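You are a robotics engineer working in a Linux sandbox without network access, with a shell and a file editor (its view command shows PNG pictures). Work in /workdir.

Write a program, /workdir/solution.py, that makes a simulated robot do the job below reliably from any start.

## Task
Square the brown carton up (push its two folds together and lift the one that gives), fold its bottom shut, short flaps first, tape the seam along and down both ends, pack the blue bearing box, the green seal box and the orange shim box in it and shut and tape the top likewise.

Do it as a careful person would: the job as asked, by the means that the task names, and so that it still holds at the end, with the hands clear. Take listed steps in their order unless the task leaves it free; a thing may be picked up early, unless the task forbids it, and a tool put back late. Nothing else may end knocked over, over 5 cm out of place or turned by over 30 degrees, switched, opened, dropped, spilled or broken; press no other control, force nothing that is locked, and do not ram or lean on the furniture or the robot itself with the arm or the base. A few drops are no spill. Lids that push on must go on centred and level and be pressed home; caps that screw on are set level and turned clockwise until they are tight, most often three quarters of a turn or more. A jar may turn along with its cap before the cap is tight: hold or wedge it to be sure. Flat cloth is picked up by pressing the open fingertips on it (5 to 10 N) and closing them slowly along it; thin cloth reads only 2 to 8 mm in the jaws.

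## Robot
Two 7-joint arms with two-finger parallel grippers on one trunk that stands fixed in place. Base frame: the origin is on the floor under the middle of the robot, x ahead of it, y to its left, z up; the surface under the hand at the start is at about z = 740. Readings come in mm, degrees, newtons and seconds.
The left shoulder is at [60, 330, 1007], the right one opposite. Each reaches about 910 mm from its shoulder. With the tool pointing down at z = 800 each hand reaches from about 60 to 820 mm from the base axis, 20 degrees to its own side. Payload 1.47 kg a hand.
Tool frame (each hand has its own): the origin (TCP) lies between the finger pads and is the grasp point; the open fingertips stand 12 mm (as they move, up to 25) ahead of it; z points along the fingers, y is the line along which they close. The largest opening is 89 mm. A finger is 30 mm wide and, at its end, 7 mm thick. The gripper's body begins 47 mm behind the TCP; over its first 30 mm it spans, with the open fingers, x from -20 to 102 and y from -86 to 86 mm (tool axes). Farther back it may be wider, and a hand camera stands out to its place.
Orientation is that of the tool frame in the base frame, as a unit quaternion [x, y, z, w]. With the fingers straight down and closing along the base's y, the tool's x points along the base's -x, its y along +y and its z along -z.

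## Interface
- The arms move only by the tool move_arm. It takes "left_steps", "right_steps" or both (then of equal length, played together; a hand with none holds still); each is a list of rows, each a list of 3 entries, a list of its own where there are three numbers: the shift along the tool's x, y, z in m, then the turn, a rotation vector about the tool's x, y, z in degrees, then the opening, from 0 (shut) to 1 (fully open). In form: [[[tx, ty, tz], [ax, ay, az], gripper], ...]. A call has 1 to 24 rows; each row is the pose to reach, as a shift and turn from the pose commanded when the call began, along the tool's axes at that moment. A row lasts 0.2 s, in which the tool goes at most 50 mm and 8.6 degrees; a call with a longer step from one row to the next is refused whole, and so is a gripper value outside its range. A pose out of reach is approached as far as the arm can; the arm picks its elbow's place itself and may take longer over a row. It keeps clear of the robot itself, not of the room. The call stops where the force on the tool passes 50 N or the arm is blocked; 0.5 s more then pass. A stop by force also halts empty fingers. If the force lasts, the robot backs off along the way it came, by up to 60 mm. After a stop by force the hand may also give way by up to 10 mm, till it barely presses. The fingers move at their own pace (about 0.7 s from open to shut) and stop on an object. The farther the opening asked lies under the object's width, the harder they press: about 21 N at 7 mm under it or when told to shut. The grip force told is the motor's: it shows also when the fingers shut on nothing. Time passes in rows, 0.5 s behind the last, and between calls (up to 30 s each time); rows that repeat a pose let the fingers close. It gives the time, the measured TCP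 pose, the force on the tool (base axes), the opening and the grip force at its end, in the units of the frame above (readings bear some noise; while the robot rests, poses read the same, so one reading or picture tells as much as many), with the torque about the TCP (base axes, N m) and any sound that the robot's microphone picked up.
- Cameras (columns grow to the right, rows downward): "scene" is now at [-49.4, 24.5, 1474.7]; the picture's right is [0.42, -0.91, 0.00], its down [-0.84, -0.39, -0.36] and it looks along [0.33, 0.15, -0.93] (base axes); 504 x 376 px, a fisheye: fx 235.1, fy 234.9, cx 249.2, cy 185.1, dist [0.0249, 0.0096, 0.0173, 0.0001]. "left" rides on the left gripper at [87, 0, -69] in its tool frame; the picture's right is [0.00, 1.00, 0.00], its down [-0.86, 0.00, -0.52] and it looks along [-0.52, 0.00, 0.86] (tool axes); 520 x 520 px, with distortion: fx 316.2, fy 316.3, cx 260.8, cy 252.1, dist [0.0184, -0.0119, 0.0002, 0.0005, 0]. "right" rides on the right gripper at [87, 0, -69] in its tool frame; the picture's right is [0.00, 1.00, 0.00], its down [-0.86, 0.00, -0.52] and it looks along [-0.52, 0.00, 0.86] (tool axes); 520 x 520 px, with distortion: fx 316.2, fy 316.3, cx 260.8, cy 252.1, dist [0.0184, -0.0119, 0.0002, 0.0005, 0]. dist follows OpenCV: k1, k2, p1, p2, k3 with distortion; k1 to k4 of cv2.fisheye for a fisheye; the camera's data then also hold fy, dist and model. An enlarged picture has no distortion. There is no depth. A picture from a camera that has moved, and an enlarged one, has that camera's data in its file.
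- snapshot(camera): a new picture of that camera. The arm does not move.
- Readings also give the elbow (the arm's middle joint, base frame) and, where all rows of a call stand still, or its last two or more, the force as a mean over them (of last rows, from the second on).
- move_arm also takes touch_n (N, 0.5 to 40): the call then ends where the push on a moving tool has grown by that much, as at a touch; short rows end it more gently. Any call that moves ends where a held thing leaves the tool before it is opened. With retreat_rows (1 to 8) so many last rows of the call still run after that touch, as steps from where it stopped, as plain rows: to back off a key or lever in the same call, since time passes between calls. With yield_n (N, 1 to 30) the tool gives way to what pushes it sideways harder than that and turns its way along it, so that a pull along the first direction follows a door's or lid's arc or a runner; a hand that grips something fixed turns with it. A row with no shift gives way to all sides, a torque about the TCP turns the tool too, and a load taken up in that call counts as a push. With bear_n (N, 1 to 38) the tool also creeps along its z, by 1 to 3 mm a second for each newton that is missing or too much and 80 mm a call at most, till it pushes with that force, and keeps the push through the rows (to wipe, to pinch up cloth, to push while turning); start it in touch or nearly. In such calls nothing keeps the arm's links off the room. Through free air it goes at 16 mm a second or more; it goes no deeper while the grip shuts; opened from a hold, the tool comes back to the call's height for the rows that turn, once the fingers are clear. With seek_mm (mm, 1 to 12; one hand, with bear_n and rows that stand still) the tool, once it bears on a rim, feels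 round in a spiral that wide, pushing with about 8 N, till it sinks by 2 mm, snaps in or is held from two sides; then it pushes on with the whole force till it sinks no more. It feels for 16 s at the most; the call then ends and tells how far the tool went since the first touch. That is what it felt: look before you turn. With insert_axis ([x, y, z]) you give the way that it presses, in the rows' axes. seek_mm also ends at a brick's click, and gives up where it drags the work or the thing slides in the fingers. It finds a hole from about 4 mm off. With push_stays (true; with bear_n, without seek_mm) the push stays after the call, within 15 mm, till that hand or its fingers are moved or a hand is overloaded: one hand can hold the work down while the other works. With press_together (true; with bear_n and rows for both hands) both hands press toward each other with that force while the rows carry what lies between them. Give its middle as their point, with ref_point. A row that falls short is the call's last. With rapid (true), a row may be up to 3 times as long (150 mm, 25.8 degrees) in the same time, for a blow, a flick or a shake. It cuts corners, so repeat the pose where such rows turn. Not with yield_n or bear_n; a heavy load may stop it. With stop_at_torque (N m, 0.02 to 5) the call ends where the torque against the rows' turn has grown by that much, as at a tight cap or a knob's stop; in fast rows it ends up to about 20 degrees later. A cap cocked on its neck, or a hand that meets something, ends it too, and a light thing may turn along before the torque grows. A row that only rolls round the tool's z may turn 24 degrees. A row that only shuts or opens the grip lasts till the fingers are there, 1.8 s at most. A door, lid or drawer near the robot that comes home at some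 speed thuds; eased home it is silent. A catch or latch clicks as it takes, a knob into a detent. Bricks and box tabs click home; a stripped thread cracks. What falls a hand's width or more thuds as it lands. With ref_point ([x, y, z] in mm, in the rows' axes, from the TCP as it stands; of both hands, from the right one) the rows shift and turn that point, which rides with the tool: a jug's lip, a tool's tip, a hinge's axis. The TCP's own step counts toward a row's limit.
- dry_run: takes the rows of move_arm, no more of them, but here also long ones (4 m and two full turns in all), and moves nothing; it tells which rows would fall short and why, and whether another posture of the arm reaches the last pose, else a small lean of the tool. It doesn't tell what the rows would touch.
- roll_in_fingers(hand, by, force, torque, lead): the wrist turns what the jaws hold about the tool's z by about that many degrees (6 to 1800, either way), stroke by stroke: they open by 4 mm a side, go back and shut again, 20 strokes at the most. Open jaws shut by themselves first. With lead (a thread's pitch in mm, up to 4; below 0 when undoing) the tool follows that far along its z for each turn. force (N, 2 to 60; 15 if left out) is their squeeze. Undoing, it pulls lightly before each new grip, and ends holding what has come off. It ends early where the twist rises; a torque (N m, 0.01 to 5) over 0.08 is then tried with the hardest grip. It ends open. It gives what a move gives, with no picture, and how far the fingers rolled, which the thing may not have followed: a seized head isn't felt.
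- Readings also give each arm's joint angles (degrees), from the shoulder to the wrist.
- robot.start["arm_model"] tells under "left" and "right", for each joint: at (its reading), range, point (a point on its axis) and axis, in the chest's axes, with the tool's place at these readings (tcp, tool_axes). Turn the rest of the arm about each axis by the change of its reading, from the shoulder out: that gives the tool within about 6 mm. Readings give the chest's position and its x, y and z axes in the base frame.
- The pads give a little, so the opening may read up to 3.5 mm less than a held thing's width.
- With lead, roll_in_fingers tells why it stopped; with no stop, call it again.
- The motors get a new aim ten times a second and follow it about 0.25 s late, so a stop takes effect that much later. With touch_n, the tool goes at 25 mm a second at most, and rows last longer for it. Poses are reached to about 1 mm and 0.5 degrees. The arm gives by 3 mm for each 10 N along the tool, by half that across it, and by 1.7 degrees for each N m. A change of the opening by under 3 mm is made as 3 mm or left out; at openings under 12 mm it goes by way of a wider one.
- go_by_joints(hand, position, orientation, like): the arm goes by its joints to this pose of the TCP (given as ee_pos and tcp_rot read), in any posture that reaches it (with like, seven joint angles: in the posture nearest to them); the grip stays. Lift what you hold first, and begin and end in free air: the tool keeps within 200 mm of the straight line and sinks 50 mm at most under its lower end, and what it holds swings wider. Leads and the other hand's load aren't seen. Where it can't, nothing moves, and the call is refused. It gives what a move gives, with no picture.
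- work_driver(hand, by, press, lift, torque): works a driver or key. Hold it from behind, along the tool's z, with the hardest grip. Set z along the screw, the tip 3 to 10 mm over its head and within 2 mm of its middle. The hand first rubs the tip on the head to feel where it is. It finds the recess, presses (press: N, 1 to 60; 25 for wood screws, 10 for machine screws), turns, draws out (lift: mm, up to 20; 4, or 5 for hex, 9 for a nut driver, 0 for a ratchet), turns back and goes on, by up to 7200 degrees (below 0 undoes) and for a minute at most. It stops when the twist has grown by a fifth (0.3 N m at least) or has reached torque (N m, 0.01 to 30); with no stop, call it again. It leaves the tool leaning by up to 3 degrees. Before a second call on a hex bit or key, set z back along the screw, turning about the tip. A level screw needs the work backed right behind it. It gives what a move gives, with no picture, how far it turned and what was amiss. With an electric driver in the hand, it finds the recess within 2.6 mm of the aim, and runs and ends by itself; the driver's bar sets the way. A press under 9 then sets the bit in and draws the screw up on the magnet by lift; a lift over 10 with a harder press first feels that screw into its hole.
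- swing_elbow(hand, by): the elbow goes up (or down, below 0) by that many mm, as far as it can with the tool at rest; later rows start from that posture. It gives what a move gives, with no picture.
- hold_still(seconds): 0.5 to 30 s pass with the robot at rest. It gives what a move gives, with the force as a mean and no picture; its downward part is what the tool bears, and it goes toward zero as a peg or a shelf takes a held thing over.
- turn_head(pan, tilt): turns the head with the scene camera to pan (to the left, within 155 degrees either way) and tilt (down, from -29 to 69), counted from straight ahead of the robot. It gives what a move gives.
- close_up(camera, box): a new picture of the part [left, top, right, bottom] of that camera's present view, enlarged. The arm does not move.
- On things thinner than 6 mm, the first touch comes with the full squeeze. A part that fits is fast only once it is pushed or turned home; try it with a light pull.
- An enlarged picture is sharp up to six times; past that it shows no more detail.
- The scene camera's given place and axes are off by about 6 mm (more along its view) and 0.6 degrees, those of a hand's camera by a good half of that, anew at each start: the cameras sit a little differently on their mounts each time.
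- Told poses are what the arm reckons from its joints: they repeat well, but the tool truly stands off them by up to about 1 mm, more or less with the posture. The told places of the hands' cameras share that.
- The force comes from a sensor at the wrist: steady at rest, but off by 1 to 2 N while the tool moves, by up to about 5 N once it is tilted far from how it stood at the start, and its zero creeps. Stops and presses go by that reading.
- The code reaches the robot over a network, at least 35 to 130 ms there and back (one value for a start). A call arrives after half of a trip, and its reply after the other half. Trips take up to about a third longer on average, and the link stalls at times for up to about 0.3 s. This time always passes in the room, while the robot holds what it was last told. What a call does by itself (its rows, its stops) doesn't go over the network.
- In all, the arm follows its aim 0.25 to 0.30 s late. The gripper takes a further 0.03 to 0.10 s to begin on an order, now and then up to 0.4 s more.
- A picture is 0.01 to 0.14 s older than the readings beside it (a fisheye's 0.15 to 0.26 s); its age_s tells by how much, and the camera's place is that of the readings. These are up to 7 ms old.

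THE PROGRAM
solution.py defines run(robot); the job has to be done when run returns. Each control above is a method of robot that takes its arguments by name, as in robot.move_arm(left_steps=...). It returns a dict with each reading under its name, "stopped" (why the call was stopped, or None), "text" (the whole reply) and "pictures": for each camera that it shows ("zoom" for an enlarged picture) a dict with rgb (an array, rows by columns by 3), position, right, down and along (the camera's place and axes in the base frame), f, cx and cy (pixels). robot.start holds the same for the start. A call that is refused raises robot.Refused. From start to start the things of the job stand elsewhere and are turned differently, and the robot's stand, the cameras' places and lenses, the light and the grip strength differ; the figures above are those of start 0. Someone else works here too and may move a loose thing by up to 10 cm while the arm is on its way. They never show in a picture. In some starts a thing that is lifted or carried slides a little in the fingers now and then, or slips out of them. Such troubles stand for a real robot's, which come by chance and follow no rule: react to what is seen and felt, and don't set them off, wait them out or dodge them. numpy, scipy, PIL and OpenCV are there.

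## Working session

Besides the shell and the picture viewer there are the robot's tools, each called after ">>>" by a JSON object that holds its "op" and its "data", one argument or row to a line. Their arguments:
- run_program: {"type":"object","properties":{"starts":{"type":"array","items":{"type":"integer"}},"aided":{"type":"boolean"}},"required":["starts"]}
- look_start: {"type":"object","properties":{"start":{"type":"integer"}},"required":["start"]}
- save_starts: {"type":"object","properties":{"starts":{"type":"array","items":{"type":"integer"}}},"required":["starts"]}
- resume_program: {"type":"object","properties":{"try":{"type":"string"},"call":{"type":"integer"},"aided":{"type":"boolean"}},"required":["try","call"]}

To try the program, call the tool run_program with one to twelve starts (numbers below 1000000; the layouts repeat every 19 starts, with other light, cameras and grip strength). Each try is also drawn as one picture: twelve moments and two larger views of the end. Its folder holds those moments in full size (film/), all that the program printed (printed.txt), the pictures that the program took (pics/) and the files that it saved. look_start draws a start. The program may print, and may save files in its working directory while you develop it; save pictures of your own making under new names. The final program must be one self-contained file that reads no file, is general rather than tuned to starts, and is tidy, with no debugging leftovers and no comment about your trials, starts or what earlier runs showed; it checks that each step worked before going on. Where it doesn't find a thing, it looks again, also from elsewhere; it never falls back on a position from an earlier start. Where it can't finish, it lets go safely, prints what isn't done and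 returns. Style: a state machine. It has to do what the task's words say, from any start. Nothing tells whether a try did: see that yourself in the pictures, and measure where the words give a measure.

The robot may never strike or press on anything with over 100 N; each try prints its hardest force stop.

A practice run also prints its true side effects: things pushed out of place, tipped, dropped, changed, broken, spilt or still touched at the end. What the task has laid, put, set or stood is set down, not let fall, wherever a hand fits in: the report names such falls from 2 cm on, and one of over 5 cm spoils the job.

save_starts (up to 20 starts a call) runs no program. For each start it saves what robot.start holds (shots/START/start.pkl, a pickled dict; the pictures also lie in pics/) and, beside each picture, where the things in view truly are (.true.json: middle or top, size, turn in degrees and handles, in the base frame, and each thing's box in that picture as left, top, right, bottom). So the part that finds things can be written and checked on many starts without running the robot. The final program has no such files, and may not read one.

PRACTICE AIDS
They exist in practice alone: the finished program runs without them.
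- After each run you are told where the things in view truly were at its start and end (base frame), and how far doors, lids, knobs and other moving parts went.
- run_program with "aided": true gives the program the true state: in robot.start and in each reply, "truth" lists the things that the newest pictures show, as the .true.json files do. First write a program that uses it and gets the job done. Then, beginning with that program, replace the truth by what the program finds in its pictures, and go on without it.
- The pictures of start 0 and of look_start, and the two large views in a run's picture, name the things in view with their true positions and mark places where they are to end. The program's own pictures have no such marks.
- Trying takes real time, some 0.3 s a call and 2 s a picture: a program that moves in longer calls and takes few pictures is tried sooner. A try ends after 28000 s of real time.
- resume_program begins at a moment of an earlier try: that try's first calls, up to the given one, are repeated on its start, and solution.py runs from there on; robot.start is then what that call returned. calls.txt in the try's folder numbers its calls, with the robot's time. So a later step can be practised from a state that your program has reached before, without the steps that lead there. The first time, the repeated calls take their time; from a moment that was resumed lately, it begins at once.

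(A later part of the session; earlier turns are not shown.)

>>> {"op": "run_program", "data": {
  "starts": [13,14,15,18,8,7,2,6],
  "aided": true
}}

```text
start 13: the program ran to its end; ended at 1017 s after 499 calls; force stops 0; side effects: none; picture: runs/052_start13/film.png
truly, at the start (base frame, mm): brown carton middle [370.0, -40.0, 742.0], turned -67.0 degrees; blue bearing box middle [626.0, 182.0, 758.0], turned 3.0 degrees; brown carton inside top [331.0, -57.0, 818.0], turned -67.0 degrees; green seal box middle [427.0, 187.0, 750.0], turned -26.0 degrees; orange shim box middle [548.0, 94.0, 752.0], turned 20.0 degrees; brown carton back wall middle [429.0, -178.0, 751.0], turned to 178.0 degrees (shut 90.0, open 0.0); brown carton back top flap middle [509.0, -143.0, 751.0], turned to 0.0 degrees (shut 90.0, open 0.0); brown carton back bottom flap middle [350.0, -212.0, 751.0], turned to 0.0 degrees (shut 90.0, open 0.0); brown carton left top flap middle [432.0, 25.0, 748.0], turned to 0.0 degrees (shut 90.0, open 0.0); brown carton front top flap middle [449.0, -6.0, 742.0], turned to 0.0 degrees (shut 90.0, open 0.0); brown carton left wall middle [356.0, -8.0, 748.0], turned to 2.0 degrees (shut 90.0, open 0.0); brown carton front bottom flap middle [291.0, -74.0, 742.0], turned to 0.0 degrees (shut 90.0, open 0.0); brown carton left bottom flap middle [280.0, -41.0, 748.0], turned to 0.0 degrees (shut 90.0, open 0.0); red tape gun middle [440.0, -404.0, 769.0], turned 5.0 degrees
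truly, at the end (base frame, mm): brown carton middle [566.0, 6.0, 790.0], turned -60.0 degrees; blue bearing box middle [527.0, -23.0, 763.0], turned -110.0 degrees; brown carton inside top [500.0, -32.0, 748.0], turned -60.0 degrees; green seal box middle [456.0, 4.0, 757.0], turned -17.0 degrees; orange shim box middle [514.0, -100.0, 759.0], turned 76.0 degrees; brown carton left top flap middle [464.0, 31.0, 834.0], turned to 90.7 degrees (shut 90.0, open 0.0); brown carton left wall middle [444.0, 64.0, 790.0], turned to 89.3 degrees (shut 90.0, open 0.0); red tape gun middle [440.0, -403.0, 769.0], turned 5.0 degrees; brown carton front top flap middle [533.0, -13.0, 838.0], turned to 90.3 degrees (shut 90.0, open 0.0); brown carton back top flap middle [467.0, -53.0, 838.0], turned to 90.1 degrees (shut 90.0, open 0.0); brown carton left bottom flap middle [464.0, 31.0, 745.0], turned to 89.7 degrees (shut 90.0, open 0.0)
truly, parts that move: brown carton back wall turns from 90 (shut) to 0 (open) degrees: 178 at the start, 45.7 to 178 on the way, 90.7 at the end; brown carton back top flap turns from 90 (shut) to 0 (open) degrees: 0 at the start, 0 to 90.3 on the way, 90.1 at the end; brown carton back bottom flap turns from 90 (shut) to 0 (open) degrees: 0 at the start, 0 to 90.4 on the way, 90 at the end; brown carton left top flap turns from 90 (shut) to 0 (open) degrees: 0 at the start, 0 to 149.7 on the way, 90.7 at the end; brown carton front top flap turns from 90 (shut) to 0 (open) degrees: 0 at the start, -0.9 to 90.3 on the way, 90.3 at the end; brown carton left wall turns from 90 (shut) to 0 (open) degrees: 2 at the start, 2 to 134.3 on the way, 89.3 at the end; brown carton front bottom flap turns from 90 (shut) to 0 (open) degrees: 0 at the start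, 0 to 90.3 on the way, 90 at the end; brown carton left bottom flap turns from 90 (shut) to 0 (open) degrees: 0 at the start, 0 to 148.8 on the way, 89.7 at the end
pack: the fingers did not close on the green box
check_tape: the top needs another strip
check_tape: the top needs another strip
Done: the carton is packed and taped.

start 14: the program ran to its end; ended at 789 s after 379 calls; force stops 0; side effects: none; picture: runs/052_start14/film.png
truly, at the start (base frame, mm): brown carton middle [520.0, -17.0, 742.0], turned -88.0 degrees; blue bearing box middle [411.0, 273.0, 758.0], turned 81.0 degrees; brown carton inside top [478.0, -19.0, 818.0], turned -88.0 degrees; green seal box middle [598.0, 271.0, 750.0], turned 84.0 degrees; orange shim box middle [378.0, 175.0, 752.0], turned 175.0 degrees; brown carton back wall middle [526.0, -167.0, 751.0], turned to 178.0 degrees (shut 90.0, open 0.0); brown carton back top flap middle [612.0, -164.0, 751.0], turned to 0.0 degrees (shut 90.0, open 0.0); brown carton back bottom flap middle [440.0, -171.0, 751.0], turned to 0.0 degrees (shut 90.0, open 0.0); brown carton front top flap middle [606.0, -14.0, 742.0], turned to 0.0 degrees (shut 90.0, open 0.0); brown carton left wall middle [518.0, 18.0, 748.0], turned to 2.0 degrees (shut 90.0, open 0.0); brown carton front bottom flap middle [433.0, -21.0, 742.0], turned to 0.0 degrees (shut 90.0, open 0.0); brown carton left top flap middle [601.0, 21.0, 748.0], turned to 0.0 degrees (shut 90.0, open 0.0); brown carton left bottom flap middle [436.0, 14.0, 748.0], turned to 0.0 degrees (shut 90.0, open 0.0); carton leaflet middle [822.0, -24.0, 873.0], turned -75.0 degrees; red tape gun middle [534.0, -492.0, 769.0], turned 1.0 degrees
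truly, at the end (base frame, mm): brown carton middle [565.0, 7.0, 790.0], turned -59.0 degrees; blue bearing box middle [524.0, -27.0, 764.0], turned -20.0 degrees; brown carton inside top [499.0, -32.0, 748.0], turned -59.0 degrees; green seal box middle [450.0, 6.0, 757.0], turned -17.0 degrees; orange shim box middle [506.0, -95.0, 759.0], turned -104.0 degrees; brown carton left top flap middle [462.0, 31.0, 833.0], turned to 91.1 degrees (shut 90.0, open 0.0); brown carton left wall middle [442.0, 64.0, 790.0], turned to 89.3 degrees (shut 90.0, open 0.0); brown carton front top flap middle [532.0, -12.0, 838.0], turned to 90.3 degrees (shut 90.0, open 0.0); red tape gun middle [534.0, -492.0, 769.0], turned 1.0 degrees; brown carton back top flap middle [466.0, -53.0, 838.0], turned to 90.1 degrees (shut 90.0, open 0.0); brown carton left bottom flap middle [462.0, 31.0, 745.0], turned to 89.7 degrees (shut 90.0, open 0.0)
truly, parts that move: brown carton back wall turns from 90 (shut) to 0 (open) degrees: 178 at the start, 45.3 to 178 on the way, 90.7 at the end; brown carton back top flap turns from 90 (shut) to 0 (open) degrees: 0 at the start, -0.5 to 90.3 on the way, 90.1 at the end; brown carton back bottom flap turns from 90 (shut) to 0 (open) degrees: 0 at the start, 0 to 90.4 on the way, 90 at the end; brown carton front top flap turns from 90 (shut) to 0 (open) degrees: 0 at the start, -0.3 to 90.4 on the way, 90.3 at the end; brown carton left wall turns from 90 (shut) to 0 (open) degrees: 2 at the start, 2 to 134.7 on the way, 89.3 at the end; brown carton front bottom flap turns from 90 (shut) to 0 (open) degrees: 0 at the start, 0 to 90.4 on the way, 90 at the end; brown carton left top flap turns from 90 (shut) to 0 (open) degrees: 0 at the start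, 0 to 150.2 on the way, 91.1 at the end; brown carton left bottom flap turns from 90 (shut) to 0 (open) degrees: 0 at the start, 0 to 150.1 on the way, 89.7 at the end
Done: the carton is packed and taped.

start 15: the program ran to its end; ended at 805 s after 382 calls; force stops 0; side effects: none; picture: runs/052_start15/film.png
truly, at the start (base frame, mm): brown carton middle [377.0, -39.0, 742.0], turned -58.0 degrees; blue bearing box middle [345.0, 159.0, 758.0], turned -159.0 degrees; brown carton inside top [341.0, -61.0, 818.0], turned -58.0 degrees; green seal box middle [335.0, 287.0, 750.0], turned -83.0 degrees; orange shim box middle [518.0, 276.0, 752.0], turned -87.0 degrees; brown carton left wall middle [358.0, -9.0, 748.0], turned to 2.0 degrees (shut 90.0, open 0.0); brown carton left bottom flap middle [289.0, -53.0, 748.0], turned to 0.0 degrees (shut 90.0, open 0.0); brown carton front bottom flap middle [304.0, -85.0, 742.0], turned to 0.0 degrees (shut 90.0, open 0.0); brown carton back wall middle [456.0, -166.0, 751.0], turned to 178.0 degrees (shut 90.0, open 0.0); brown carton left top flap middle [428.0, 34.0, 748.0], turned to 0.0 degrees (shut 90.0, open 0.0); brown carton back bottom flap middle [383.0, -212.0, 751.0], turned to 0.0 degrees (shut 90.0, open 0.0); brown carton front top flap middle [450.0, 6.0, 742.0], turned to 0.0 degrees (shut 90.0, open 0.0); brown carton back top flap middle [530.0, -121.0, 751.0], turned to 0.0 degrees (shut 90.0, open 0.0); carton leaflet middle [725.0, -113.0, 873.0], turned -90.0 degrees
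truly, at the end (base frame, mm): brown carton middle [542.0, 8.0, 790.0], turned -59.0 degrees; blue bearing box middle [503.0, -28.0, 764.0], turned 69.0 degrees; brown carton inside top [476.0, -31.0, 748.0], turned -59.0 degrees; green seal box middle [431.0, 9.0, 757.0], turned 162.0 degrees; orange shim box middle [486.0, -96.0, 759.0], turned -104.0 degrees; brown carton left top flap middle [439.0, 32.0, 833.0], turned to 91.4 degrees (shut 90.0, open 0.0); brown carton left wall middle [419.0, 65.0, 790.0], turned to 89.5 degrees (shut 90.0, open 0.0); red tape gun middle [446.0, -420.0, 769.0], turned 8.0 degrees; brown carton front top flap middle [509.0, -11.0, 838.0], turned to 90.3 degrees (shut 90.0, open 0.0); brown carton back top flap middle [443.0, -52.0, 838.0], turned to 90.1 degrees (shut 90.0, open 0.0); brown carton left bottom flap middle [439.0, 32.0, 745.0], turned to 89.7 degrees (shut 90.0, open 0.0); brown carton right top flap middle [513.0, -95.0, 834.0], turned to 90.4 degrees (shut 90.0, open 0.0)
truly, parts that move: brown carton left wall turns from 90 (shut) to 0 (open) degrees: 2 at the start, 2 to 134.5 on the way, 89.5 at the end; brown carton left bottom flap turns from 90 (shut) to 0 (open) degrees: 0 at the start, 0 to 150.1 on the way, 89.7 at the end; brown carton front bottom flap turns from 90 (shut) to 0 (open) degrees: 0 at the start, 0 to 90.4 on the way, 90 at the end; brown carton back wall turns from 90 (shut) to 0 (open) degrees: 178 at the start, 45.5 to 178 on the way, 90.5 at the end; brown carton left top flap turns from 90 (shut) to 0 (open) degrees: 0 at the start, 0 to 150.7 on the way, 91.4 at the end; brown carton back bottom flap turns from 90 (shut) to 0 (open) degrees: 0 at the start, 0 to 90.4 on the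 way, 90 at the end; brown carton front top flap turns from 90 (shut) to 0 (open) degrees: 0 at the start, -0.6 to 90.4 on the way, 90.3 at the end; brown carton back top flap turns from 90 (shut) to 0 (open) degrees: 0 at the start, 0 to 90.3 on the way, 90.1 at the end
Done: the carton is packed and taped.

start 18: the program ran to its end; ended at 940 s after 409 calls; force stops 0; side effects: none; picture: runs/052_start18/film.png
truly, at the start (base frame, mm): brown carton middle [441.0, -46.0, 742.0], turned -80.0 degrees; blue bearing box middle [606.0, 235.0, 758.0], turned 142.0 degrees; brown carton inside top [399.0, -54.0, 818.0], turned -80.0 degrees; green seal box middle [475.0, 188.0, 750.0], turned -46.0 degrees; orange shim box middle [737.0, 124.0, 752.0], turned -136.0 degrees; brown carton back wall middle [468.0, -193.0, 751.0], turned to 178.0 degrees (shut 90.0, open 0.0); brown carton back bottom flap middle [383.0, -209.0, 751.0], turned to 0.0 degrees (shut 90.0, open 0.0); brown carton left top flap middle [515.0, 3.0, 748.0], turned to 0.0 degrees (shut 90.0, open 0.0); brown carton left wall middle [434.0, -11.0, 748.0], turned to 2.0 degrees (shut 90.0, open 0.0); brown carton back top flap middle [553.0, -178.0, 751.0], turned to 0.0 degrees (shut 90.0, open 0.0); brown carton front bottom flap middle [356.0, -61.0, 742.0], turned to 0.0 degrees (shut 90.0, open 0.0); brown carton front top flap middle [526.0, -30.0, 742.0], turned to 0.0 degrees (shut 90.0, open 0.0); brown carton left bottom flap middle [353.0, -26.0, 748.0], turned to 0.0 degrees (shut 90.0, open 0.0)
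truly, at the end (base frame, mm): brown carton middle [565.0, 9.0, 790.0], turned -60.0 degrees; blue bearing box middle [516.0, -5.0, 764.0], turned -100.0 degrees; brown carton inside top [499.0, -30.0, 748.0], turned -60.0 degrees; green seal box middle [446.0, 10.0, 757.0], turned -15.0 degrees; orange shim box middle [549.0, -67.0, 759.0], turned 166.0 degrees; brown carton left top flap middle [462.0, 33.0, 833.0], turned to 91.5 degrees (shut 90.0, open 0.0); brown carton left wall middle [443.0, 66.0, 790.0], turned to 89.3 degrees (shut 90.0, open 0.0); brown carton front top flap middle [532.0, -11.0, 838.0], turned to 90.4 degrees (shut 90.0, open 0.0); brown carton back top flap middle [466.0, -51.0, 838.0], turned to 90.1 degrees (shut 90.0, open 0.0); brown carton left bottom flap middle [462.0, 33.0, 745.0], turned to 89.7 degrees (shut 90.0, open 0.0); red tape gun middle [614.0, -490.0, 769.0], turned 18.0 degrees
truly, parts that move: brown carton back wall turns from 90 (shut) to 0 (open) degrees: 178 at the start, 45.5 to 178 on the way, 90.7 at the end; brown carton back bottom flap turns from 90 (shut) to 0 (open) degrees: 0 at the start, 0 to 90.4 on the way, 90 at the end; brown carton left top flap turns from 90 (shut) to 0 (open) degrees: 0 at the start, -1.4 to 150.7 on the way, 91.5 at the end; brown carton left wall turns from 90 (shut) to 0 (open) degrees: 2 at the start, 2 to 134.5 on the way, 89.3 at the end; brown carton back top flap turns from 90 (shut) to 0 (open) degrees: 0 at the start, -1.1 to 90.3 on the way, 90.1 at the end; brown carton front bottom flap turns from 90 (shut) to 0 (open) degrees: 0 at the start, 0 to 90.4 on the way, 90 at the end; brown carton front top flap turns from 90 (shut) to 0 (open) degrees: 0 at the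 start, 0 to 90.4 on the way, 90.4 at the end; brown carton left bottom flap turns from 90 (shut) to 0 (open) degrees: 0 at the start, 0 to 150.4 on the way, 89.7 at the end
clear: the fingers did not close on the green box
fold_short: a short flap met something
fold_short: a short flap met something
Done: the carton is packed and taped.

start 8: the program ran to its end; ended at 785 s after 375 calls; force stops 0; side effects: none; picture: runs/052_start8/film.png
truly, at the start (base frame, mm): brown carton middle [628.0, 0.0, 742.0], turned -109.0 degrees; blue bearing box middle [638.0, 174.0, 758.0], turned 8.0 degrees; brown carton inside top [588.0, 14.0, 818.0], turned -109.0 degrees; green seal box middle [739.0, 250.0, 750.0], turned 32.0 degrees; orange shim box middle [563.0, 217.0, 752.0], turned 98.0 degrees; brown carton back bottom flap middle [499.0, -114.0, 751.0], turned to 0.0 degrees (shut 90.0, open 0.0); brown carton right bottom flap middle [491.0, -149.0, 744.0], turned to -0.0 degrees (shut 90.0, open 0.0); brown carton back wall middle [581.0, -142.0, 751.0], turned to 178.0 degrees (shut 90.0, open 0.0); brown carton front bottom flap middle [546.0, 28.0, 742.0], turned to 0.0 degrees (shut 90.0, open 0.0); brown carton left bottom flap middle [561.0, 60.0, 748.0], turned to 0.0 degrees (shut 90.0, open 0.0); brown carton left wall middle [639.0, 34.0, 748.0], turned to 2.0 degrees (shut 90.0, open 0.0); brown carton back top flap middle [662.0, -169.0, 751.0], turned to 0.0 degrees (shut 90.0, open 0.0); brown carton front top flap middle [710.0, -27.0, 742.0], turned to 0.0 degrees (shut 90.0, open 0.0); brown carton left top flap middle [718.0, 7.0, 748.0], turned to 0.0 degrees (shut 90.0, open 0.0); red tape gun middle [642.0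, -345.0, 769.0], turned -4.0 degrees
truly, at the end (base frame, mm): brown carton middle [565.0, 8.0, 790.0], turned -60.0 degrees; blue bearing box middle [525.0, -22.0, 763.0], turned -110.0 degrees; brown carton inside top [499.0, -30.0, 748.0], turned -60.0 degrees; green seal box middle [447.0, 9.0, 757.0], turned -17.0 degrees; orange shim box middle [506.0, -96.0, 759.0], turned 76.0 degrees; brown carton left top flap middle [463.0, 33.0, 833.0], turned to 91.4 degrees (shut 90.0, open 0.0); brown carton left wall middle [443.0, 66.0, 790.0], turned to 89.1 degrees (shut 90.0, open 0.0); brown carton front top flap middle [532.0, -11.0, 838.0], turned to 90.3 degrees (shut 90.0, open 0.0); brown carton back top flap middle [466.0, -51.0, 838.0], turned to 90.1 degrees (shut 90.0, open 0.0); brown carton left bottom flap middle [463.0, 33.0, 745.0], turned to 89.7 degrees (shut 90.0, open 0.0)
truly, parts that move: brown carton back bottom flap turns from 90 (shut) to 0 (open) degrees: 0 at the start, 0 to 90.4 on the way, 90 at the end; brown carton right bottom flap turns from 90 (shut) to 0 (open) degrees: -0 at the start, -0 to 151.6 on the way, 89.7 at the end; brown carton back wall turns from 90 (shut) to 0 (open) degrees: 178 at the start, 45.4 to 178 on the way, 90.9 at the end; brown carton front bottom flap turns from 90 (shut) to 0 (open) degrees: 0 at the start, 0 to 90.4 on the way, 90 at the end; brown carton left bottom flap turns from 90 (shut) to 0 (open) degrees: 0 at the start, 0 to 151.1 on the way, 89.7 at the end; brown carton left wall turns from 90 (shut) to 0 (open) degrees: 2 at the start, 2 to 134.6 on the way, 89.1 at the end; brown carton back top flap turns from 90 (shut) to 0 (open) degrees: 0 at the start, -0.3 to 90.3 on the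 way, 90.1 at the end; brown carton front top flap turns from 90 (shut) to 0 (open) degrees: 0 at the start, -0.3 to 90.3 on the way, 90.3 at the end
Done: the carton is packed and taped.

start 7: the program ran to its end; ended at 827 s after 393 calls; force stops 0; side effects: none; picture: runs/052_start7/film.png
truly, at the start (base frame, mm): brown carton middle [505.0, -75.0, 742.0], turned -80.0 degrees; blue bearing box middle [554.0, 125.0, 758.0], turned 9.0 degrees; brown carton inside top [463.0, -83.0, 818.0], turned -80.0 degrees; green seal box middle [646.0, 228.0, 750.0], turned 81.0 degrees; orange shim box middle [693.0, 128.0, 752.0], turned 15.0 degrees; brown carton back bottom flap middle [447.0, -239.0, 751.0], turned to 0.0 degrees (shut 90.0, open 0.0); brown carton back wall middle [532.0, -223.0, 751.0], turned to 178.0 degrees (shut 90.0, open 0.0); brown carton front bottom flap middle [420.0, -91.0, 742.0], turned to 0.0 degrees (shut 90.0, open 0.0); brown carton left bottom flap middle [417.0, -56.0, 748.0], turned to 0.0 degrees (shut 90.0, open 0.0); brown carton left wall middle [498.0, -41.0, 748.0], turned to 2.0 degrees (shut 90.0, open 0.0); brown carton left top flap middle [579.0, -26.0, 748.0], turned to 0.0 degrees (shut 90.0, open 0.0); brown carton back top flap middle [617.0, -207.0, 751.0], turned to 0.0 degrees (shut 90.0, open 0.0); brown carton front top flap middle [589.0, -60.0, 742.0], turned to 0.0 degrees (shut 90.0, open 0.0)
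truly, at the end (base frame, mm): brown carton middle [567.0, 8.0, 790.0], turned -59.0 degrees; brown carton left top flap middle [464.0, 31.0, 834.0], turned to 90.5 degrees (shut 90.0, open 0.0); brown carton left wall middle [444.0, 64.0, 790.0], turned to 89.1 degrees (shut 90.0, open 0.0); brown carton front top flap middle [534.0, -11.0, 838.0], turned to 90.3 degrees (shut 90.0, open 0.0); brown carton back top flap middle [469.0, -53.0, 838.0], turned to 90.1 degrees (shut 90.0, open 0.0); red tape gun middle [592.0, -488.0, 769.0], turned 9.0 degrees
truly, parts that move: brown carton back bottom flap turns from 90 (shut) to 0 (open) degrees: 0 at the start, 0 to 90.4 on the way, 90 at the end; brown carton back wall turns from 90 (shut) to 0 (open) degrees: 178 at the start, 45 to 178 on the way, 90.9 at the end; brown carton front bottom flap turns from 90 (shut) to 0 (open) degrees: 0 at the start, 0 to 90.4 on the way, 90 at the end; brown carton left bottom flap turns from 90 (shut) to 0 (open) degrees: 0 at the start, 0 to 153.4 on the way, 89.7 at the end; brown carton left wall turns from 90 (shut) to 0 (open) degrees: 2 at the start, 2 to 135 on the way, 89.1 at the end; brown carton left top flap turns from 90 (shut) to 0 (open) degrees: 0 at the start, 0 to 149.2 on the way, 90.5 at the end; brown carton back top flap turns from 90 (shut) to 0 (open) degrees: 0 at the start, -1 to 90.3 on the way, 90.1 at the end; brown carton front top flap turns from 90 (shut) to 0 (open) degrees: 0 at the start, -0.6 to 90.3 on the way, 90.3 at the end
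lay_gun_down: what the right hand held has slipped out
Done: the carton is packed and taped.

start 2: the program ran to its end; ended at 875 s after 414 calls; force stops 0; side effects: none; picture: runs/052_start2/film.png
truly, at the start (base frame, mm): brown carton middle [496.0, -37.0, 742.0], turned -109.0 degrees; blue bearing box middle [374.0, 179.0, 758.0], turned 140.0 degrees; brown carton inside top [456.0, -24.0, 818.0], turned -109.0 degrees; green seal box middle [487.0, 236.0, 750.0], turned -167.0 degrees; orange shim box middle [544.0, 140.0, 752.0], turned 170.0 degrees; brown carton back top flap middle [528.0, -207.0, 751.0], turned to 0.0 degrees (shut 90.0, open 0.0); carton leaflet middle [767.0, -61.0, 873.0], turned -93.0 degrees; red tape gun middle [597.0, -416.0, 769.0], turned -2.0 degrees; brown carton back wall middle [446.0, -179.0, 751.0], turned to 178.0 degrees (shut 90.0, open 0.0); brown carton front top flap middle [577.0, -66.0, 742.0], turned to 0.0 degrees (shut 90.0, open 0.0); brown carton left top flap middle [585.0, -31.0, 748.0], turned to 0.0 degrees (shut 90.0, open 0.0); brown carton left wall middle [507.0, -4.0, 748.0], turned to 2.0 degrees (shut 90.0, open 0.0); brown carton left bottom flap middle [429.0, 23.0, 748.0], turned to 0.0 degrees (shut 90.0, open 0.0); brown carton back bottom flap middle [365.0, -151.0, 751.0], turned to 0.0 degrees (shut 90.0, open 0.0); brown carton front bottom flap middle [414.0, -9.0, 742.0], turned to 0.0 degrees (shut 90.0, open 0.0)
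truly, at the end (base frame, mm): brown carton middle [565.0, 8.0, 790.0], turned -60.0 degrees; blue bearing box middle [523.0, -25.0, 764.0], turned -21.0 degrees; brown carton inside top [499.0, -30.0, 748.0], turned -60.0 degrees; green seal box middle [450.0, 7.0, 757.0], turned 163.0 degrees; orange shim box middle [505.0, -96.0, 759.0], turned -104.0 degrees; brown carton left top flap middle [462.0, 33.0, 833.0], turned to 91.5 degrees (shut 90.0, open 0.0); brown carton left wall middle [442.0, 66.0, 790.0], turned to 89.8 degrees (shut 90.0, open 0.0); brown carton front top flap middle [532.0, -11.0, 838.0], turned to 90.3 degrees (shut 90.0, open 0.0); brown carton back top flap middle [465.0, -50.0, 838.0], turned to 90.1 degrees (shut 90.0, open 0.0); red tape gun middle [598.0, -418.0, 769.0], turned -2.0 degrees; brown carton left bottom flap middle [462.0, 33.0, 745.0], turned to 89.7 degrees (shut 90.0, open 0.0)
truly, parts that move: brown carton back top flap turns from 90 (shut) to 0 (open) degrees: 0 at the start, -1.3 to 90.3 on the way, 90.1 at the end; brown carton back wall turns from 90 (shut) to 0 (open) degrees: 178 at the start, 45.5 to 178 on the way, 90.2 at the end; brown carton front top flap turns from 90 (shut) to 0 (open) degrees: 0 at the start, -0.3 to 90.4 on the way, 90.3 at the end; brown carton left top flap turns from 90 (shut) to 0 (open) degrees: 0 at the start, 0 to 150.7 on the way, 91.5 at the end; brown carton left wall turns from 90 (shut) to 0 (open) degrees: 2 at the start, 2 to 134.5 on the way, 89.8 at the end; brown carton left bottom flap turns from 90 (shut) to 0 (open) degrees: 0 at the start, 0 to 149.7 on the way, 89.7 at the end; brown carton back bottom flap turns from 90 (shut) to 0 (open) degrees: 0 at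 the start, 0 to 90.4 on the way, 90 at the end; brown carton front bottom flap turns from 90 (shut) to 0 (open) degrees: 0 at the start, 0 to 90.4 on the way, 90 at the end
clear: the fingers did not close on the orange box
Done: the carton is packed and taped.

start 6: the program ran to its end; ended at 804 s after 373 calls; force stops 0; side effects: none; picture: runs/052_start6/film.png
truly, at the start (base frame, mm): brown carton middle [603.0, -71.0, 742.0], turned -89.0 degrees; blue bearing box middle [460.0, 271.0, 758.0], turned -137.0 degrees; brown carton inside top [561.0, -72.0, 818.0], turned -89.0 degrees; green seal box middle [624.0, 149.0, 750.0], turned 150.0 degrees; orange shim box middle [592.0, 276.0, 752.0], turned 139.0 degrees; brown carton back bottom flap middle [519.0, -223.0, 751.0], turned to 0.0 degrees (shut 90.0, open 0.0); brown carton front bottom flap middle [516.0, -73.0, 742.0], turned to 0.0 degrees (shut 90.0, open 0.0); brown carton left bottom flap middle [520.0, -38.0, 748.0], turned to 0.0 degrees (shut 90.0, open 0.0); brown carton back wall middle [605.0, -221.0, 751.0], turned to 178.0 degrees (shut 90.0, open 0.0); brown carton left wall middle [602.0, -36.0, 748.0], turned to 2.0 degrees (shut 90.0, open 0.0); brown carton back top flap middle [691.0, -220.0, 751.0], turned to 0.0 degrees (shut 90.0, open 0.0); brown carton front top flap middle [689.0, -70.0, 742.0], turned to 0.0 degrees (shut 90.0, open 0.0); brown carton left top flap middle [685.0, -35.0, 748.0], turned to 0.0 degrees (shut 90.0, open 0.0); red tape gun middle [624.0, -440.0, 769.0], turned 30.0 degrees
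truly, at the end (base frame, mm): brown carton middle [567.0, 7.0, 790.0], turned -59.0 degrees; blue bearing box middle [529.0, -27.0, 764.0], turned -111.0 degrees; brown carton inside top [501.0, -33.0, 748.0], turned -59.0 degrees; green seal box middle [456.0, 2.0, 757.0], turned -17.0 degrees; orange shim box middle [511.0, -101.0, 759.0], turned 76.0 degrees; brown carton left top flap middle [464.0, 30.0, 834.0], turned to 90.5 degrees (shut 90.0, open 0.0); brown carton left wall middle [444.0, 63.0, 790.0], turned to 89.6 degrees (shut 90.0, open 0.0); brown carton front top flap middle [534.0, -13.0, 838.0], turned to 90.3 degrees (shut 90.0, open 0.0); brown carton back top flap middle [468.0, -53.0, 838.0], turned to 90.1 degrees (shut 90.0, open 0.0); brown carton left bottom flap middle [464.0, 30.0, 745.0], turned to 89.7 degrees (shut 90.0, open 0.0); red tape gun middle [624.0, -441.0, 769.0], turned 30.0 degrees
truly, parts that move: brown carton back bottom flap turns from 90 (shut) to 0 (open) degrees: 0 at the start, 0 to 90.4 on the way, 90 at the end; brown carton front bottom flap turns from 90 (shut) to 0 (open) degrees: 0 at the start, 0 to 90.4 on the way, 90 at the end; brown carton left bottom flap turns from 90 (shut) to 0 (open) degrees: 0 at the start, 0 to 150.5 on the way, 89.7 at the end; brown carton back wall turns from 90 (shut) to 0 (open) degrees: 178 at the start, 45.7 to 178 on the way, 90.4 at the end; brown carton left wall turns from 90 (shut) to 0 (open) degrees: 2 at the start, 2 to 134.3 on the way, 89.6 at the end; brown carton back top flap turns from 90 (shut) to 0 (open) degrees: 0 at the start, -0.6 to 90.3 on the way, 90.1 at the end; brown carton front top flap turns from 90 (shut) to 0 (open) degrees: 0 at the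 start, -0.3 to 90.3 on the way, 90.3 at the end; brown carton left top flap turns from 90 (shut) to 0 (open) degrees: 0 at the start, 0 to 149.1 on the way, 90.5 at the end
Done: the carton is packed and taped.
```

```bash
cd /workdir && for s in 13 18 2; do echo "== $s"; grep -n "TROUBLE the fingers did" runs/052_start$s/log.txt | cut -d: -f1 | while read n; do sed -n "$((n-6)),$((n))p" runs/052_start$s/log.txt | cut -c1-120; sed -n "$((n+1)),$((n+22))p" runs/052_start$s/log.txt | grep -E "find|moved" | head -4; done; done; echo; grep -E "taped|jaws|snap" runs/052_start13/log.txt | cut -c1-110; grep -E "find (green|blue|orange) \(|moved|TROUBLE|changed by" runs/052_start18/log.txt | tail -32 | cut -c1-130
```

```text
== 13
246   moved green seal box (530,231,750) (482,252,750) 0.0 0
246     mo l(549,231,812) F(0,0,0) w69 q(26,19,-15,121,7,41,6)   
247   moved green seal box (482,252,750) (470,257,750) 0.0 0
247     mo l(549,230,767) F(0,0,0) w69 q(25,25,-14,122,9,35,5)   
248     mo l(549,230,767) F(0,0,0) w50 q(25,25,-14,122,9,35,5)   
249     mo l(549,230,767) F(0,0,0) w70 q(25,25,-14,122,9,35,5)   
249 TROUBLE the fingers did not close on the green box
257   find green None  (470,257,750,0,0)
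257   find orange None  (559,322,752,0,0)
257   find blue None  (630,221,758,0,0)
260   find green (470,255,0) (75, 58, 20) (470,257,750,0,0)
== 18
26   find green (476,189,134) (75, 58, 20) (475,188,750,-46,0)
27   moved green seal box (475,188,750) (451,240,750) -44.0 0
27     mo l(477,188,811) F(0,0,0) w69 q(18,9,1,135,0,36,153)   
28     mo l(477,188,766) F(0,0,0) w69 q(18,16,1,136,0,29,153)   
29     mo l(476,188,766) F(0,0,0) w50 q(18,16,1,136,0,29,153)   
30     mo l(476,188,766) F(0,0,0) w70 q(18,16,1,136,0,29,153)   
30 TROUBLE the fingers did not close on the green box
33 STATE find_boxes bottom 52.1
36   find green (448,242,137) (75, 58, 20) (449,243,750,-44,0)
37   find orange (741,119,43) (70, 48, 24) (737,124,752,-136,0)
38   find blue (609,236,56) (56, 56, 36) (606,235,758,142,0)
== 2
39   find orange (543,139,171) (70, 48, 24) (544,140,752,170,0)
40     mo l(542,140,817) F(0,0,0) w59 q(20,21,1,116,0,43,12)   
41   moved orange shim box (544,140,752) (478,145,752) 170.0 0
41     mo l(542,140,772) F(0,0,0) w59 q(20,26,1,117,0,37,12)   
42     mo l(542,140,772) F(0,0,0) w40 q(20,26,1,117,0,37,12)   
43     mo l(542,140,772) F(0,0,0) w60 q(20,26,1,117,0,37,12)   
43 TROUBLE the fingers did not close on the orange box
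46 STATE find_boxes bottom 71.0
49   find green (483,238,12) (75, 58, 20) (487,236,750,-167,0)
50   find orange (474,147,-10) (70, 48, 24) (478,145,752,170,0)
51   find blue (579,260,-3) (56, 56, 36) (583,259,758,90,0)

146   jaws [-27.7  -6.8   6.8]
152   jaws [-34.5  -6.4  12.3]
189     mo r(389,144,1031) F(-1,5,-5) w22 q(50,27,32,122,61,-73,-73)   snap
203   taped True
203   taped True
359   jaws [-28.7  -6.2   7.1]
367   jaws [-30.1  -5.9   7.4]
369     mo r(623,-263,913) F(2,-3,-4) w22 q(-2,43,-12,127,-45,-83,52)   rip, snap, rip
371     mo r(621,-260,935) F(3,-4,-5) w22 q(-1,39,-12,129,-46,-81,53)   snap, rip
401     mo r(652,-312,1032) F(0,1,-4) w22 q(-4,29,-20,119,-58,-73,68)   snap
434   jaws [-28.3  -6.6   6.6]
440   jaws [-30.   -6.1   7.3]
443     mo r(622,-263,914) F(4,-5,-4) w22 q(-1,43,-13,127,-45,-83,52)   snap, rip
444     mo r(622,-262,936) F(4,-5,-5) w22 q(-1,39,-13,129,-46,-81,53)   snap, rip
472     mo r(366,190,913) F(-3,6,-4) w22 q(74,51,9,110,57,-81,-77)   rip, snap, rip
473     mo r(393,142,956) F(-2,5,-5) w22 q(64,37,13,125,51,-78,-54)   snap
484   taped True
484   taped True
8   find green (480,192,134) (75, 58, 20) (475,188,750,-46,0)
9   find orange (746,124,43) (70, 48, 24) (737,124,752,-136,0)
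10   find blue (614,242,56) (56, 56, 36) (606,235,758,142,0)
26   find green (476,189,134) (75, 58, 20) (475,188,750,-46,0)
27   moved green seal box (475,188,750) (451,240,750) -44.0 0
30 TROUBLE the fingers did not close on the green box
36   find green (448,242,137) (75, 58, 20) (449,243,750,-44,0)
37   find orange (741,119,43) (70, 48, 24) (737,124,752,-136,0)
38   find blue (609,236,56) (56, 56, 36) (606,235,758,142,0)
219   find green (447,243,136) (75, 58, 20) (449,243,750,-44,0)
225     mo l(486,16,774) F(1,0,1) w57 q(26,28,10,114,-8,38,-6)  stopped in row 20 (left hand): the force on the tool changed by as
234   find green (473,30,132) (75, 58, 20) (474,30,757,-48,0)
237   find orange (737,125,44) (70, 48, 24) (737,124,752,-136,0)
243     mo l(507,-74,781) F(1,-1,0) w48 q(9,47,42,93,-37,54,-160)  stopped in row 19 (left hand): the force on the tool changed by
252   find green (472,29,132) (75, 58, 20) (473,29,757,-48,0)
252   find orange (520,-91,134) (70, 48, 24) (520,-87,759,135,0)
255   find blue (606,234,52) (56, 56, 36) (606,235,758,142,0)
261     mo l(511,-8,810) F(1,0,-2) w56 q(67,34,-35,104,25,50,163)  stopped in row 15 (left hand): the force on the tool changed by
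262   moved blue bearing box (519,-15,785) (526,-18,772) -127.0 27
270   find green (471,30,133) (75, 58, 20) (472,30,757,-48,0)
270   find orange (521,-83,143) (70, 48, 24) (520,-86,759,136,0)
270   find blue (529,-22,53) (56, 56, 36) (526,-18,772,-127,27)
276     mo l(494,37,850) F(-1,0,4) w27 q(36,16,-4,119,13,41,113) r(496,-92,840) F(0,0,3) w27 q(56,15,-30,124,22,41,100)  stopped i
279 TROUBLE a short flap met something
289     mo l(496,39,848) F(-1,0,4) w27 q(35,16,-4,119,13,41,112) r(495,-92,842) F(0,1,3) w27 q(59,15,-33,124,24,41,98)  stopped in
290   moved blue bearing box (527,-16,772) (523,-13,764) -130.0 3
292 TROUBLE a short flap met something
324   moved blue bearing box (523,-11,764) (511,-2,765) -101.0 4
324   moved green seal box (472,36,757) (443,13,759) -16.0 1
324   moved orange shim box (520,-82,759) (544,-66,760) 165.0 1
```

```bash
cd /workdir && sed -n '/^367 STATE/,/^408/p' runs/052_start13/log.txt | cut -c1-130;  sed -n '/^46[3-9]/p;/^47[0-5]/p' runs/052_start13/log.txt | cut -c1-130
```

```text
367 STATE tape top 748.9
368     mo r(630,-274,912) F(0,0,-4) w22 q(-3,45,-12,125,-47,-83,55)   
369     mo r(623,-263,913) F(2,-3,-4) w22 q(-2,43,-12,127,-45,-83,52)   rip, snap, rip
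370     mo r(623,-262,913) F(3,-4,-4) w22 q(-2,43,-12,128,-45,-83,52)   
371     mo r(621,-260,935) F(3,-4,-5) w22 q(-1,39,-12,129,-46,-81,53)   snap, rip
372     mo r(621,-259,956) F(3,-5,-5) w22 q(-1,35,-13,131,-47,-79,54)   rip
373     mo r(609,-237,989) F(1,-2,-1) w22 q(3,27,-13,136,-44,-75,47)   rip
374     mo r(591,-205,1015) F(0,0,-4) w22 q(9,18,-13,143,-39,-70,34)   
375     mo r(591,-205,1015) F(1,-1,-2) w22 q(9,18,-13,143,-39,-70,33)   
376     mo r(571,-170,1029) F(1,0,2) w22 q(15,13,-12,148,-30,-67,20)   
377     mo r(534,-104,1038) F(1,0,3) w22 q(26,7,-5,154,-8,-64,-1)   rip, rip
378     mo r(507,-58,1039) F(1,0,3) w22 q(34,7,1,154,7,-64,-12)   rip, rip
379     mo l(463,27,875) F(0,0,-1) w48 q(34,3,3,137,31,19,128)   
380     mo l(507,212,956) F(0,0,0) w44 q(20,11,-16,106,24,81,46)   
381     mo r(507,-56,1038) F(0,0,5) w22 q(35,7,1,154,8,-64,-12)   
382     mo r(482,-12,1038) F(0,0,4) w22 q(42,9,6,152,22,-65,-22)   rip
383     mo r(457,32,1036) F(1,0,3) w22 q(49,12,10,146,35,-67,-34)   rip
384     mo r(424,89,1024) F(1,0,3) w22 q(61,20,9,137,47,-70,-52)   rip
385     mo r(400,133,1007) F(0,0,1) w22 q(67,29,9,127,54,-73,-66)   rip
386     mo r(380,168,981) F(0,1,1) w22 q(73,38,8,118,58,-76,-80)   
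387     mo l(517,68,881) F(1,0,0) w44 q(30,23,-12,102,31,69,54)   
388     mo l(518,67,866) F(-3,1,12) w46 q(30,25,-12,102,32,67,53)   
389     mo r(376,176,975) F(1,0,3) w22 q(74,40,7,116,59,-76,-82)   rip
390     mo r(371,184,972) F(1,0,3) w22 q(75,41,7,113,60,-77,-84)   
391     mo r(368,188,972) F(0,0,2) w22 q(75,42,7,112,60,-77,-85)   
392     mo r(364,194,971) F(-1,3,0) w22 q(76,42,8,111,61,-76,-84)   
393     mo r(365,195,971) F(0,1,-4) w22 q(76,42,8,111,61,-76,-84)   
394     mo r(363,197,967) F(-3,5,6) w22 q(76,44,7,110,61,-77,-85)   
395     mo r(362,196,963) F(-7,13,16) w22 q(76,44,7,111,59,-78,-83)   
396     mo r(362,197,942) F(-5,11,13) w26 q(76,48,6,110,58,-79,-82)   
397     mo r(360,200,923) F(-7,12,11) w30 q(77,51,6,108,58,-80,-81)   
398     mo r(388,153,957) F(0,1,-4) w22 q(68,38,10,123,53,-77,-56)   
398 STATE lay_gun_down top 818.3
399     mo r(373,180,960) F(0,1,-4) w22 q(70,40,11,117,56,-76,-60)   
400     mo l(506,211,957) F(0,-1,0) w44 q(21,11,-18,106,24,81,45)   
401     mo r(652,-312,1032) F(0,1,-4) w22 q(-4,29,-20,119,-58,-73,68)   snap
402     mo r(581,-526,826) F(1,1,-4) w22 q(-13,36,-6,142,2,-60,97)   
403     mo r(584,-527,775) F(0,0,-2) w22 q(-41,33,20,108,-6,40,101)   
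404     mo r(584,-527,774) F(-1,0,0) w45 q(-41,34,20,108,-6,40,101)   
405     mo r(580,-533,988) F(-1,0,-1) w45 q(-45,17,24,94,0,69,99)   
405 STATE check_tape top 835.5
406     go l(390,156,938) F(0,0,0) w44 q(8,-28,14,153,28,42,122)   
407     mo l(390,156,938) F(0,-1,0) w89 q(9,-28,14,153,29,42,122) r(601,-214,938) F(-1,-1,-1) w88 q(-27,29,41,91,0,73,71)   
409   see (495,-29,-60) -> check_tape (522,-50,-51) 0.73 0.57 C(522,-50,790) -51/90 bB90 bT90 fB90 fT90 lB89 lT90 lW89 rB89 rT90
410     mo l(387,115,938) F(0,0,0) w89 q(8,-27,23,152,29,38,138) r(654,-214,938) F(-1,-1,-1) w88 q(-18,44,38,67,-7,85,65)   
412   see (522,-50,-51) -> check_tape (522,-50,-51) 0.74 0.60 C(522,-50,790) -51/90 bB90 bT90 fB90 fT90 lB89 lT90 lW89 rB89 rT90
413     mo l(389,117,949) F(0,0,-1) w89 q(7,-28,23,151,28,40,139) r(654,-217,950) F(-1,-1,0) w88 q(-18,43,38,66,-7,87,65)   
414     mo l(421,73,811) F(0,0,0) w71 q(30,7,13,143,106,4,66) r(623,-175,809) F(-1,-1,0) w72 q(-21,54,40,78,-4,73,63)   
415     mo l(432,59,810) F(0,0,0) w71 q(30,9,13,140,103,3,69) r(612,-162,810) F(-1,-1,-1) w72 q(-21,52,40,82,-3,70,64)   
416     mo l(438,54,810) F(-5,6,3) w72 q(30,10,14,139,101,2,71) r(608,-157,810) F(4,-5,0) w72 q(-21,51,41,84,-3,69,64)   
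417   moved blue bearing box (549,-39,763) (523,-21,764) -111.0 3
417   moved green seal box (475,-21,757) (452,7,758) -18.0 1
417   moved orange shim box (546,-116,759) (508,-97,760) 75.0 1
417     mo l(427,87,812) F(-2,5,-2) w71 q(25,5,11,146,90,12,70) r(563,-147,812) F(2,-6,-3) w72 q(-28,41,44,103,2,56,69)   
418     mo l(428,87,810) F(-4,6,2) w72 q(25,5,11,146,91,12,68) r(564,-147,810) F(1,-7,1) w72 q(-28,42,44,103,2,56,69)   
419     mo l(422,97,811) F(0,0,0) w71 q(25,3,11,147,92,12,66) r(569,-154,809) F(-1,-1,-1) w71 q(-28,42,44,102,2,57,68)   
420     mo l(399,136,870) F(0,0,0) w71 q(20,-17,9,159,65,20,90) r(591,-193,869) F(-1,-1,-1) w71 q(-31,39,44,94,4,68,67)   
421     mo l(399,136,950) F(0,0,-1) w71 q(12,-30,12,156,46,35,109) r(590,-193,950) F(-1,-1,-1) w71 q(-32,34,47,88,6,78,70)   
421 STATE check_tape top 861.8
422     mo l(388,156,938) F(0,0,0) w89 q(5,-29,18,153,31,44,121) r(602,-213,938) F(-1,-1,0) w89 q(-29,30,44,91,-2,73,72)   
424   see (495,-28,-60) -> check_tape (496,-30,-61) 0.73 0.58 C(496,-30,790) -60/90 bB90 bT90 fB90 fT90 lB89 lT90 lW89 rB89 rT90
424 STATE hold_flaps top 863.0
425     go l(466,24,952) F(0,0,0) w89 q(34,-5,1,133,21,31,137)   
426     mo l(464,26,953) F(0,0,0) w67 q(34,-5,1,133,21,31,137)   
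427     mo l(465,24,900) F(0,0,0) w67 q(34,1,2,136,27,22,132)   
428     mo l(464,26,866) F(-4,3,12) w50 q(34,5,3,137,34,17,126)   
428 STATE lift_gun top 873.2
429     mo r(561,-566,978) F(0,0,-1) w89 q(-48,17,24,96,1,68,94)   
430   find red tape (589,-484,60) (0, 0, -42) (590,-484,769,60,0)
431     mo r(584,-529,817) F(-1,0,-1) w45 q(-44,29,23,107,-6,45,100)   
432     mo r(583,-529,773) F(-1,0,0) w45 q(-43,34,22,108,-9,40,102)   
433     mo r(583,-529,773) F(0,0,0) w22 q(-43,34,22,108,-9,40,102)   
434   jaws [-28.3  -6.6   6.6]
435     mo r(584,-529,773) F(-1,-2,-1) w22 q(-43,34,22,108,-9,40,102)   
436     sw r(584,-528,773) F(-1,-1,0) w22 q(-30,32,8,108,4,40,93)    right hand out of reach, approached as far as the arm can: ro
437     mo r(589,-508,864) F(0,1,-4) w22 q(-22,33,7,143,7,-65,85)   
438     mo r(651,-312,1030) F(0,1,-4) w22 q(-18,28,-3,121,-61,-68,63)   
439     go r(651,-313,1032) F(0,0,-4) w22 q(-4,29,-19,120,-58,-73,67)   
440   jaws [-30.   -6.1   7.3]
440 STATE tape top 892.4
441     mo r(630,-274,912) F(0,0,-4) w22 q(-3,45,-13,124,-47,-83,55)   
442     mo r(623,-264,913) F(3,-4,-4) w22 q(-1,44,-13,127,-46,-83,52)   rip
443     mo r(622,-263,914) F(4,-5,-4) w22 q(-1,43,-13,127,-45,-83,52)   snap, rip
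444     mo r(622,-262,936) F(4,-5,-5) w22 q(-1,39,-13,129,-46,-81,53)   snap, rip
445     mo r(621,-261,957) F(3,-5,-6) w22 q(-1,35,-13,130,-47,-79,55)   rip
446     mo r(609,-239,989) F(2,-1,-3) w22 q(3,27,-14,136,-45,-75,48)   rip
447     mo r(592,-207,1016) F(0,0,-4) w22 q(9,19,-14,142,-40,-70,34)   
448     mo r(591,-207,1015) F(1,0,-3) w22 q(9,19,-14,142,-39,-71,34)   
449     mo r(591,-207,1015) F(1,-1,-1) w22 q(9,19,-14,142,-39,-71,34)   
450     mo r(571,-172,1028) F(0,0,1) w22 q(15,12,-13,148,-31,-67,21)   
451     mo r(533,-104,1037) F(1,0,3) w22 q(27,7,-6,154,-8,-64,0)   rip, rip
452     mo r(506,-58,1038) F(1,0,4) w22 q(35,6,0,155,7,-64,-11)   rip, rip
453     mo l(464,26,875) F(0,0,-1) w49 q(34,4,2,137,32,18,128)  stopped in row 4 (left hand): the held thing left the tool; the co
454     mo l(464,26,875) F(0,0,-1) w49 q(34,4,2,137,32,19,127)   
455     mo l(508,211,957) F(0,-1,-1) w45 q(20,11,-16,106,24,81,45)   
456     mo r(506,-56,1038) F(0,0,1) w22 q(35,7,0,154,8,-64,-12)   
457     mo r(481,-13,1038) F(1,0,3) w22 q(42,9,5,152,22,-65,-22)   rip
458     mo r(456,32,1036) F(1,1,3) w22 q(50,12,9,147,35,-67,-34)   rip
459     mo r(423,89,1024) F(1,1,2) w22 q(58,21,12,137,47,-71,-52)   rip
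460     mo r(399,133,1006) F(0,0,2) w22 q(65,30,12,127,54,-75,-67)   rip
461     mo r(379,168,980) F(0,0,2) w22 q(71,38,10,118,57,-78,-80)   rip
462     mo l(518,67,882) F(0,0,0) w45 q(28,23,-9,102,30,68,55)   
463     mo l(519,66,866) F(-2,1,11) w46 q(30,25,-11,102,31,67,54)   
464     mo r(375,175,975) F(0,0,2) w22 q(72,40,10,116,58,-78,-83)   
465     mo r(370,184,971) F(1,0,4) w22 q(73,42,10,113,59,-78,-85)   
466     mo r(367,189,972) F(0,2,4) w22 q(73,42,10,112,59,-78,-85)   
467     mo r(365,192,970) F(-1,3,-1) w22 q(74,43,10,111,60,-78,-84)   
468     mo r(364,195,970) F(0,1,-4) w22 q(74,43,10,110,60,-78,-85)   
469     mo r(362,196,961) F(-1,3,-4) w22 q(74,44,10,110,60,-79,-83)   rip
470     mo r(365,191,950) F(-2,6,-4) w22 q(73,45,10,111,58,-79,-80)   rip
471     mo r(366,190,931) F(-2,6,-4) w22 q(73,48,9,111,58,-80,-79)   
472     mo r(366,190,913) F(-3,6,-4) w22 q(74,51,9,110,57,-81,-77)   rip, snap, rip
473     mo r(393,142,956) F(-2,5,-5) w22 q(64,37,13,125,51,-78,-54)   snap
473 STATE lay_gun_down top 964.6
474     mo r(372,179,963) F(0,1,-5) w22 q(68,40,14,117,56,-78,-61)   
475     mo l(508,210,957) F(0,0,-1) w45 q(20,11,-17,106,24,81,45)   
476     mo r(651,-312,1035) F(0,1,-4) w22 q(-5,29,-18,119,-59,-73,68)   
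477     mo r(582,-523,826) F(0,1,-4) w22 q(-14,36,-5,142,2,-60,97)   
478     mo r(585,-526,774) F(-1,0,-5) w22 q(-42,34,21,108,-7,40,101)   
479     mo r(585,-526,774) F(0,0,0) w45 q(-42,34,21,108,-7,40,101)   
480     mo r(580,-532,988) F(0,-1,-1) w45 q(-45,17,25,94,0,69,98)   
480 STATE check_tape top 983.9
481     go l(391,156,938) F(0,0,-1) w45 q(9,-28,14,153,29,42,122)   
482     mo l(391,155,938) F(0,0,-1) w89 q(9,-28,14,153,28,42,122) r(601,-214,940) F(-1,-1,-1) w89 q(-30,30,43,91,-1,73,72)   
484   see (496,-30,-61) -> check_tape (500,-33,-60) 0.72 0.58 C(500,-33,790) -60/90 bB90 bT90 fB90 fT90 lB89 lT90 lW89 rB89 rT90
484   taped True
484   taped True
484 STATE return_gun top 988.9
485     mo l(391,155,1000) F(0,0,-1) w89 q(7,-33,13,145,25,54,126) r(600,-214,1000) F(0,-1,-1) w89 q(-29,27,44,84,1,81,73)   
486     go l(440,250,1119) F(0,0,-1) w89 q(13,-17,-1,109,0,88,12)   
487     go r(607,-488,983) F(0,-1,-1) w89 q(-15,19,-2,90,0,71,-77)   
488   find red tape (591,-481,60) (0, 0, -42) (593,-481,769,60,0)
489     mo r(585,-526,817) F(0,0,-1) w54 q(-18,28,-2,106,1,47,-81)   
490     mo r(585,-526,772) F(0,0,-1) w54 q(-19,32,-2,107,2,41,-82)   
491     mo r(585,-526,773) F(-1,0,-1) w22 q(-19,32,-2,107,2,41,-81)   
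492     mo r(398,-423,772) F(0,-1,-1) w22 q(-7,2,-9,153,0,25,-20)   
493     mo r(399,-423,773) F(-1,-1,0) w45 q(-7,2,-9,153,0,25,-20)   
494     mo r(398,-423,988) F(0,0,-1) w45 q(-7,-24,-7,137,-3,67,-17)   
494 STATE return_gun top 1011.5
495     mo r(398,-423,999) F(0,0,-1) w45 q(-7,-24,-7,135,-3,69,-17)   
496     mo r(444,-419,982) F(0,0,0) w88 q(-6,-15,-7,130,-2,65,-16)   
497   find red tape (439,-402,5) (0, 0, -42) (440,-403,769,5,0)
497 STATE hands_clear top 1013.5
498     mo r(444,-419,1000) F(0,0,-1) w88 q(-6,-16,-7,128,-2,68,-16)   
499     mo r(430,-400,1151) F(0,-1,-1) w88 q(-5,-18,-4,104,-1,93,-10)   
499 END 1016.8 dict_keys(['left', 'right'])
463     mo l(519,66,866) F(-2,1,11) w46 q(30,25,-11,102,31,67,54)   
464     mo r(375,175,975) F(0,0,2) w22 q(72,40,10,116,58,-78,-83)   
465     mo r(370,184,971) F(1,0,4) w22 q(73,42,10,113,59,-78,-85)   
466     mo r(367,189,972) F(0,2,4) w22 q(73,42,10,112,59,-78,-85)   
467     mo r(365,192,970) F(-1,3,-1) w22 q(74,43,10,111,60,-78,-84)   
468     mo r(364,195,970) F(0,1,-4) w22 q(74,43,10,110,60,-78,-85)   
469     mo r(362,196,961) F(-1,3,-4) w22 q(74,44,10,110,60,-79,-83)   rip
470     mo r(365,191,950) F(-2,6,-4) w22 q(73,45,10,111,58,-79,-80)   rip
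471     mo r(366,190,931) F(-2,6,-4) w22 q(73,48,9,111,58,-80,-79)   
472     mo r(366,190,913) F(-3,6,-4) w22 q(74,51,9,110,57,-81,-77)   rip, snap, rip
473     mo r(393,142,956) F(-2,5,-5) w22 q(64,37,13,125,51,-78,-54)   snap
473 STATE lay_gun_down top 964.6
474     mo r(372,179,963) F(0,1,-5) w22 q(68,40,14,117,56,-78,-61)   
475     mo l(508,210,957) F(0,0,-1) w45 q(20,11,-17,106,24,81,45)   
```

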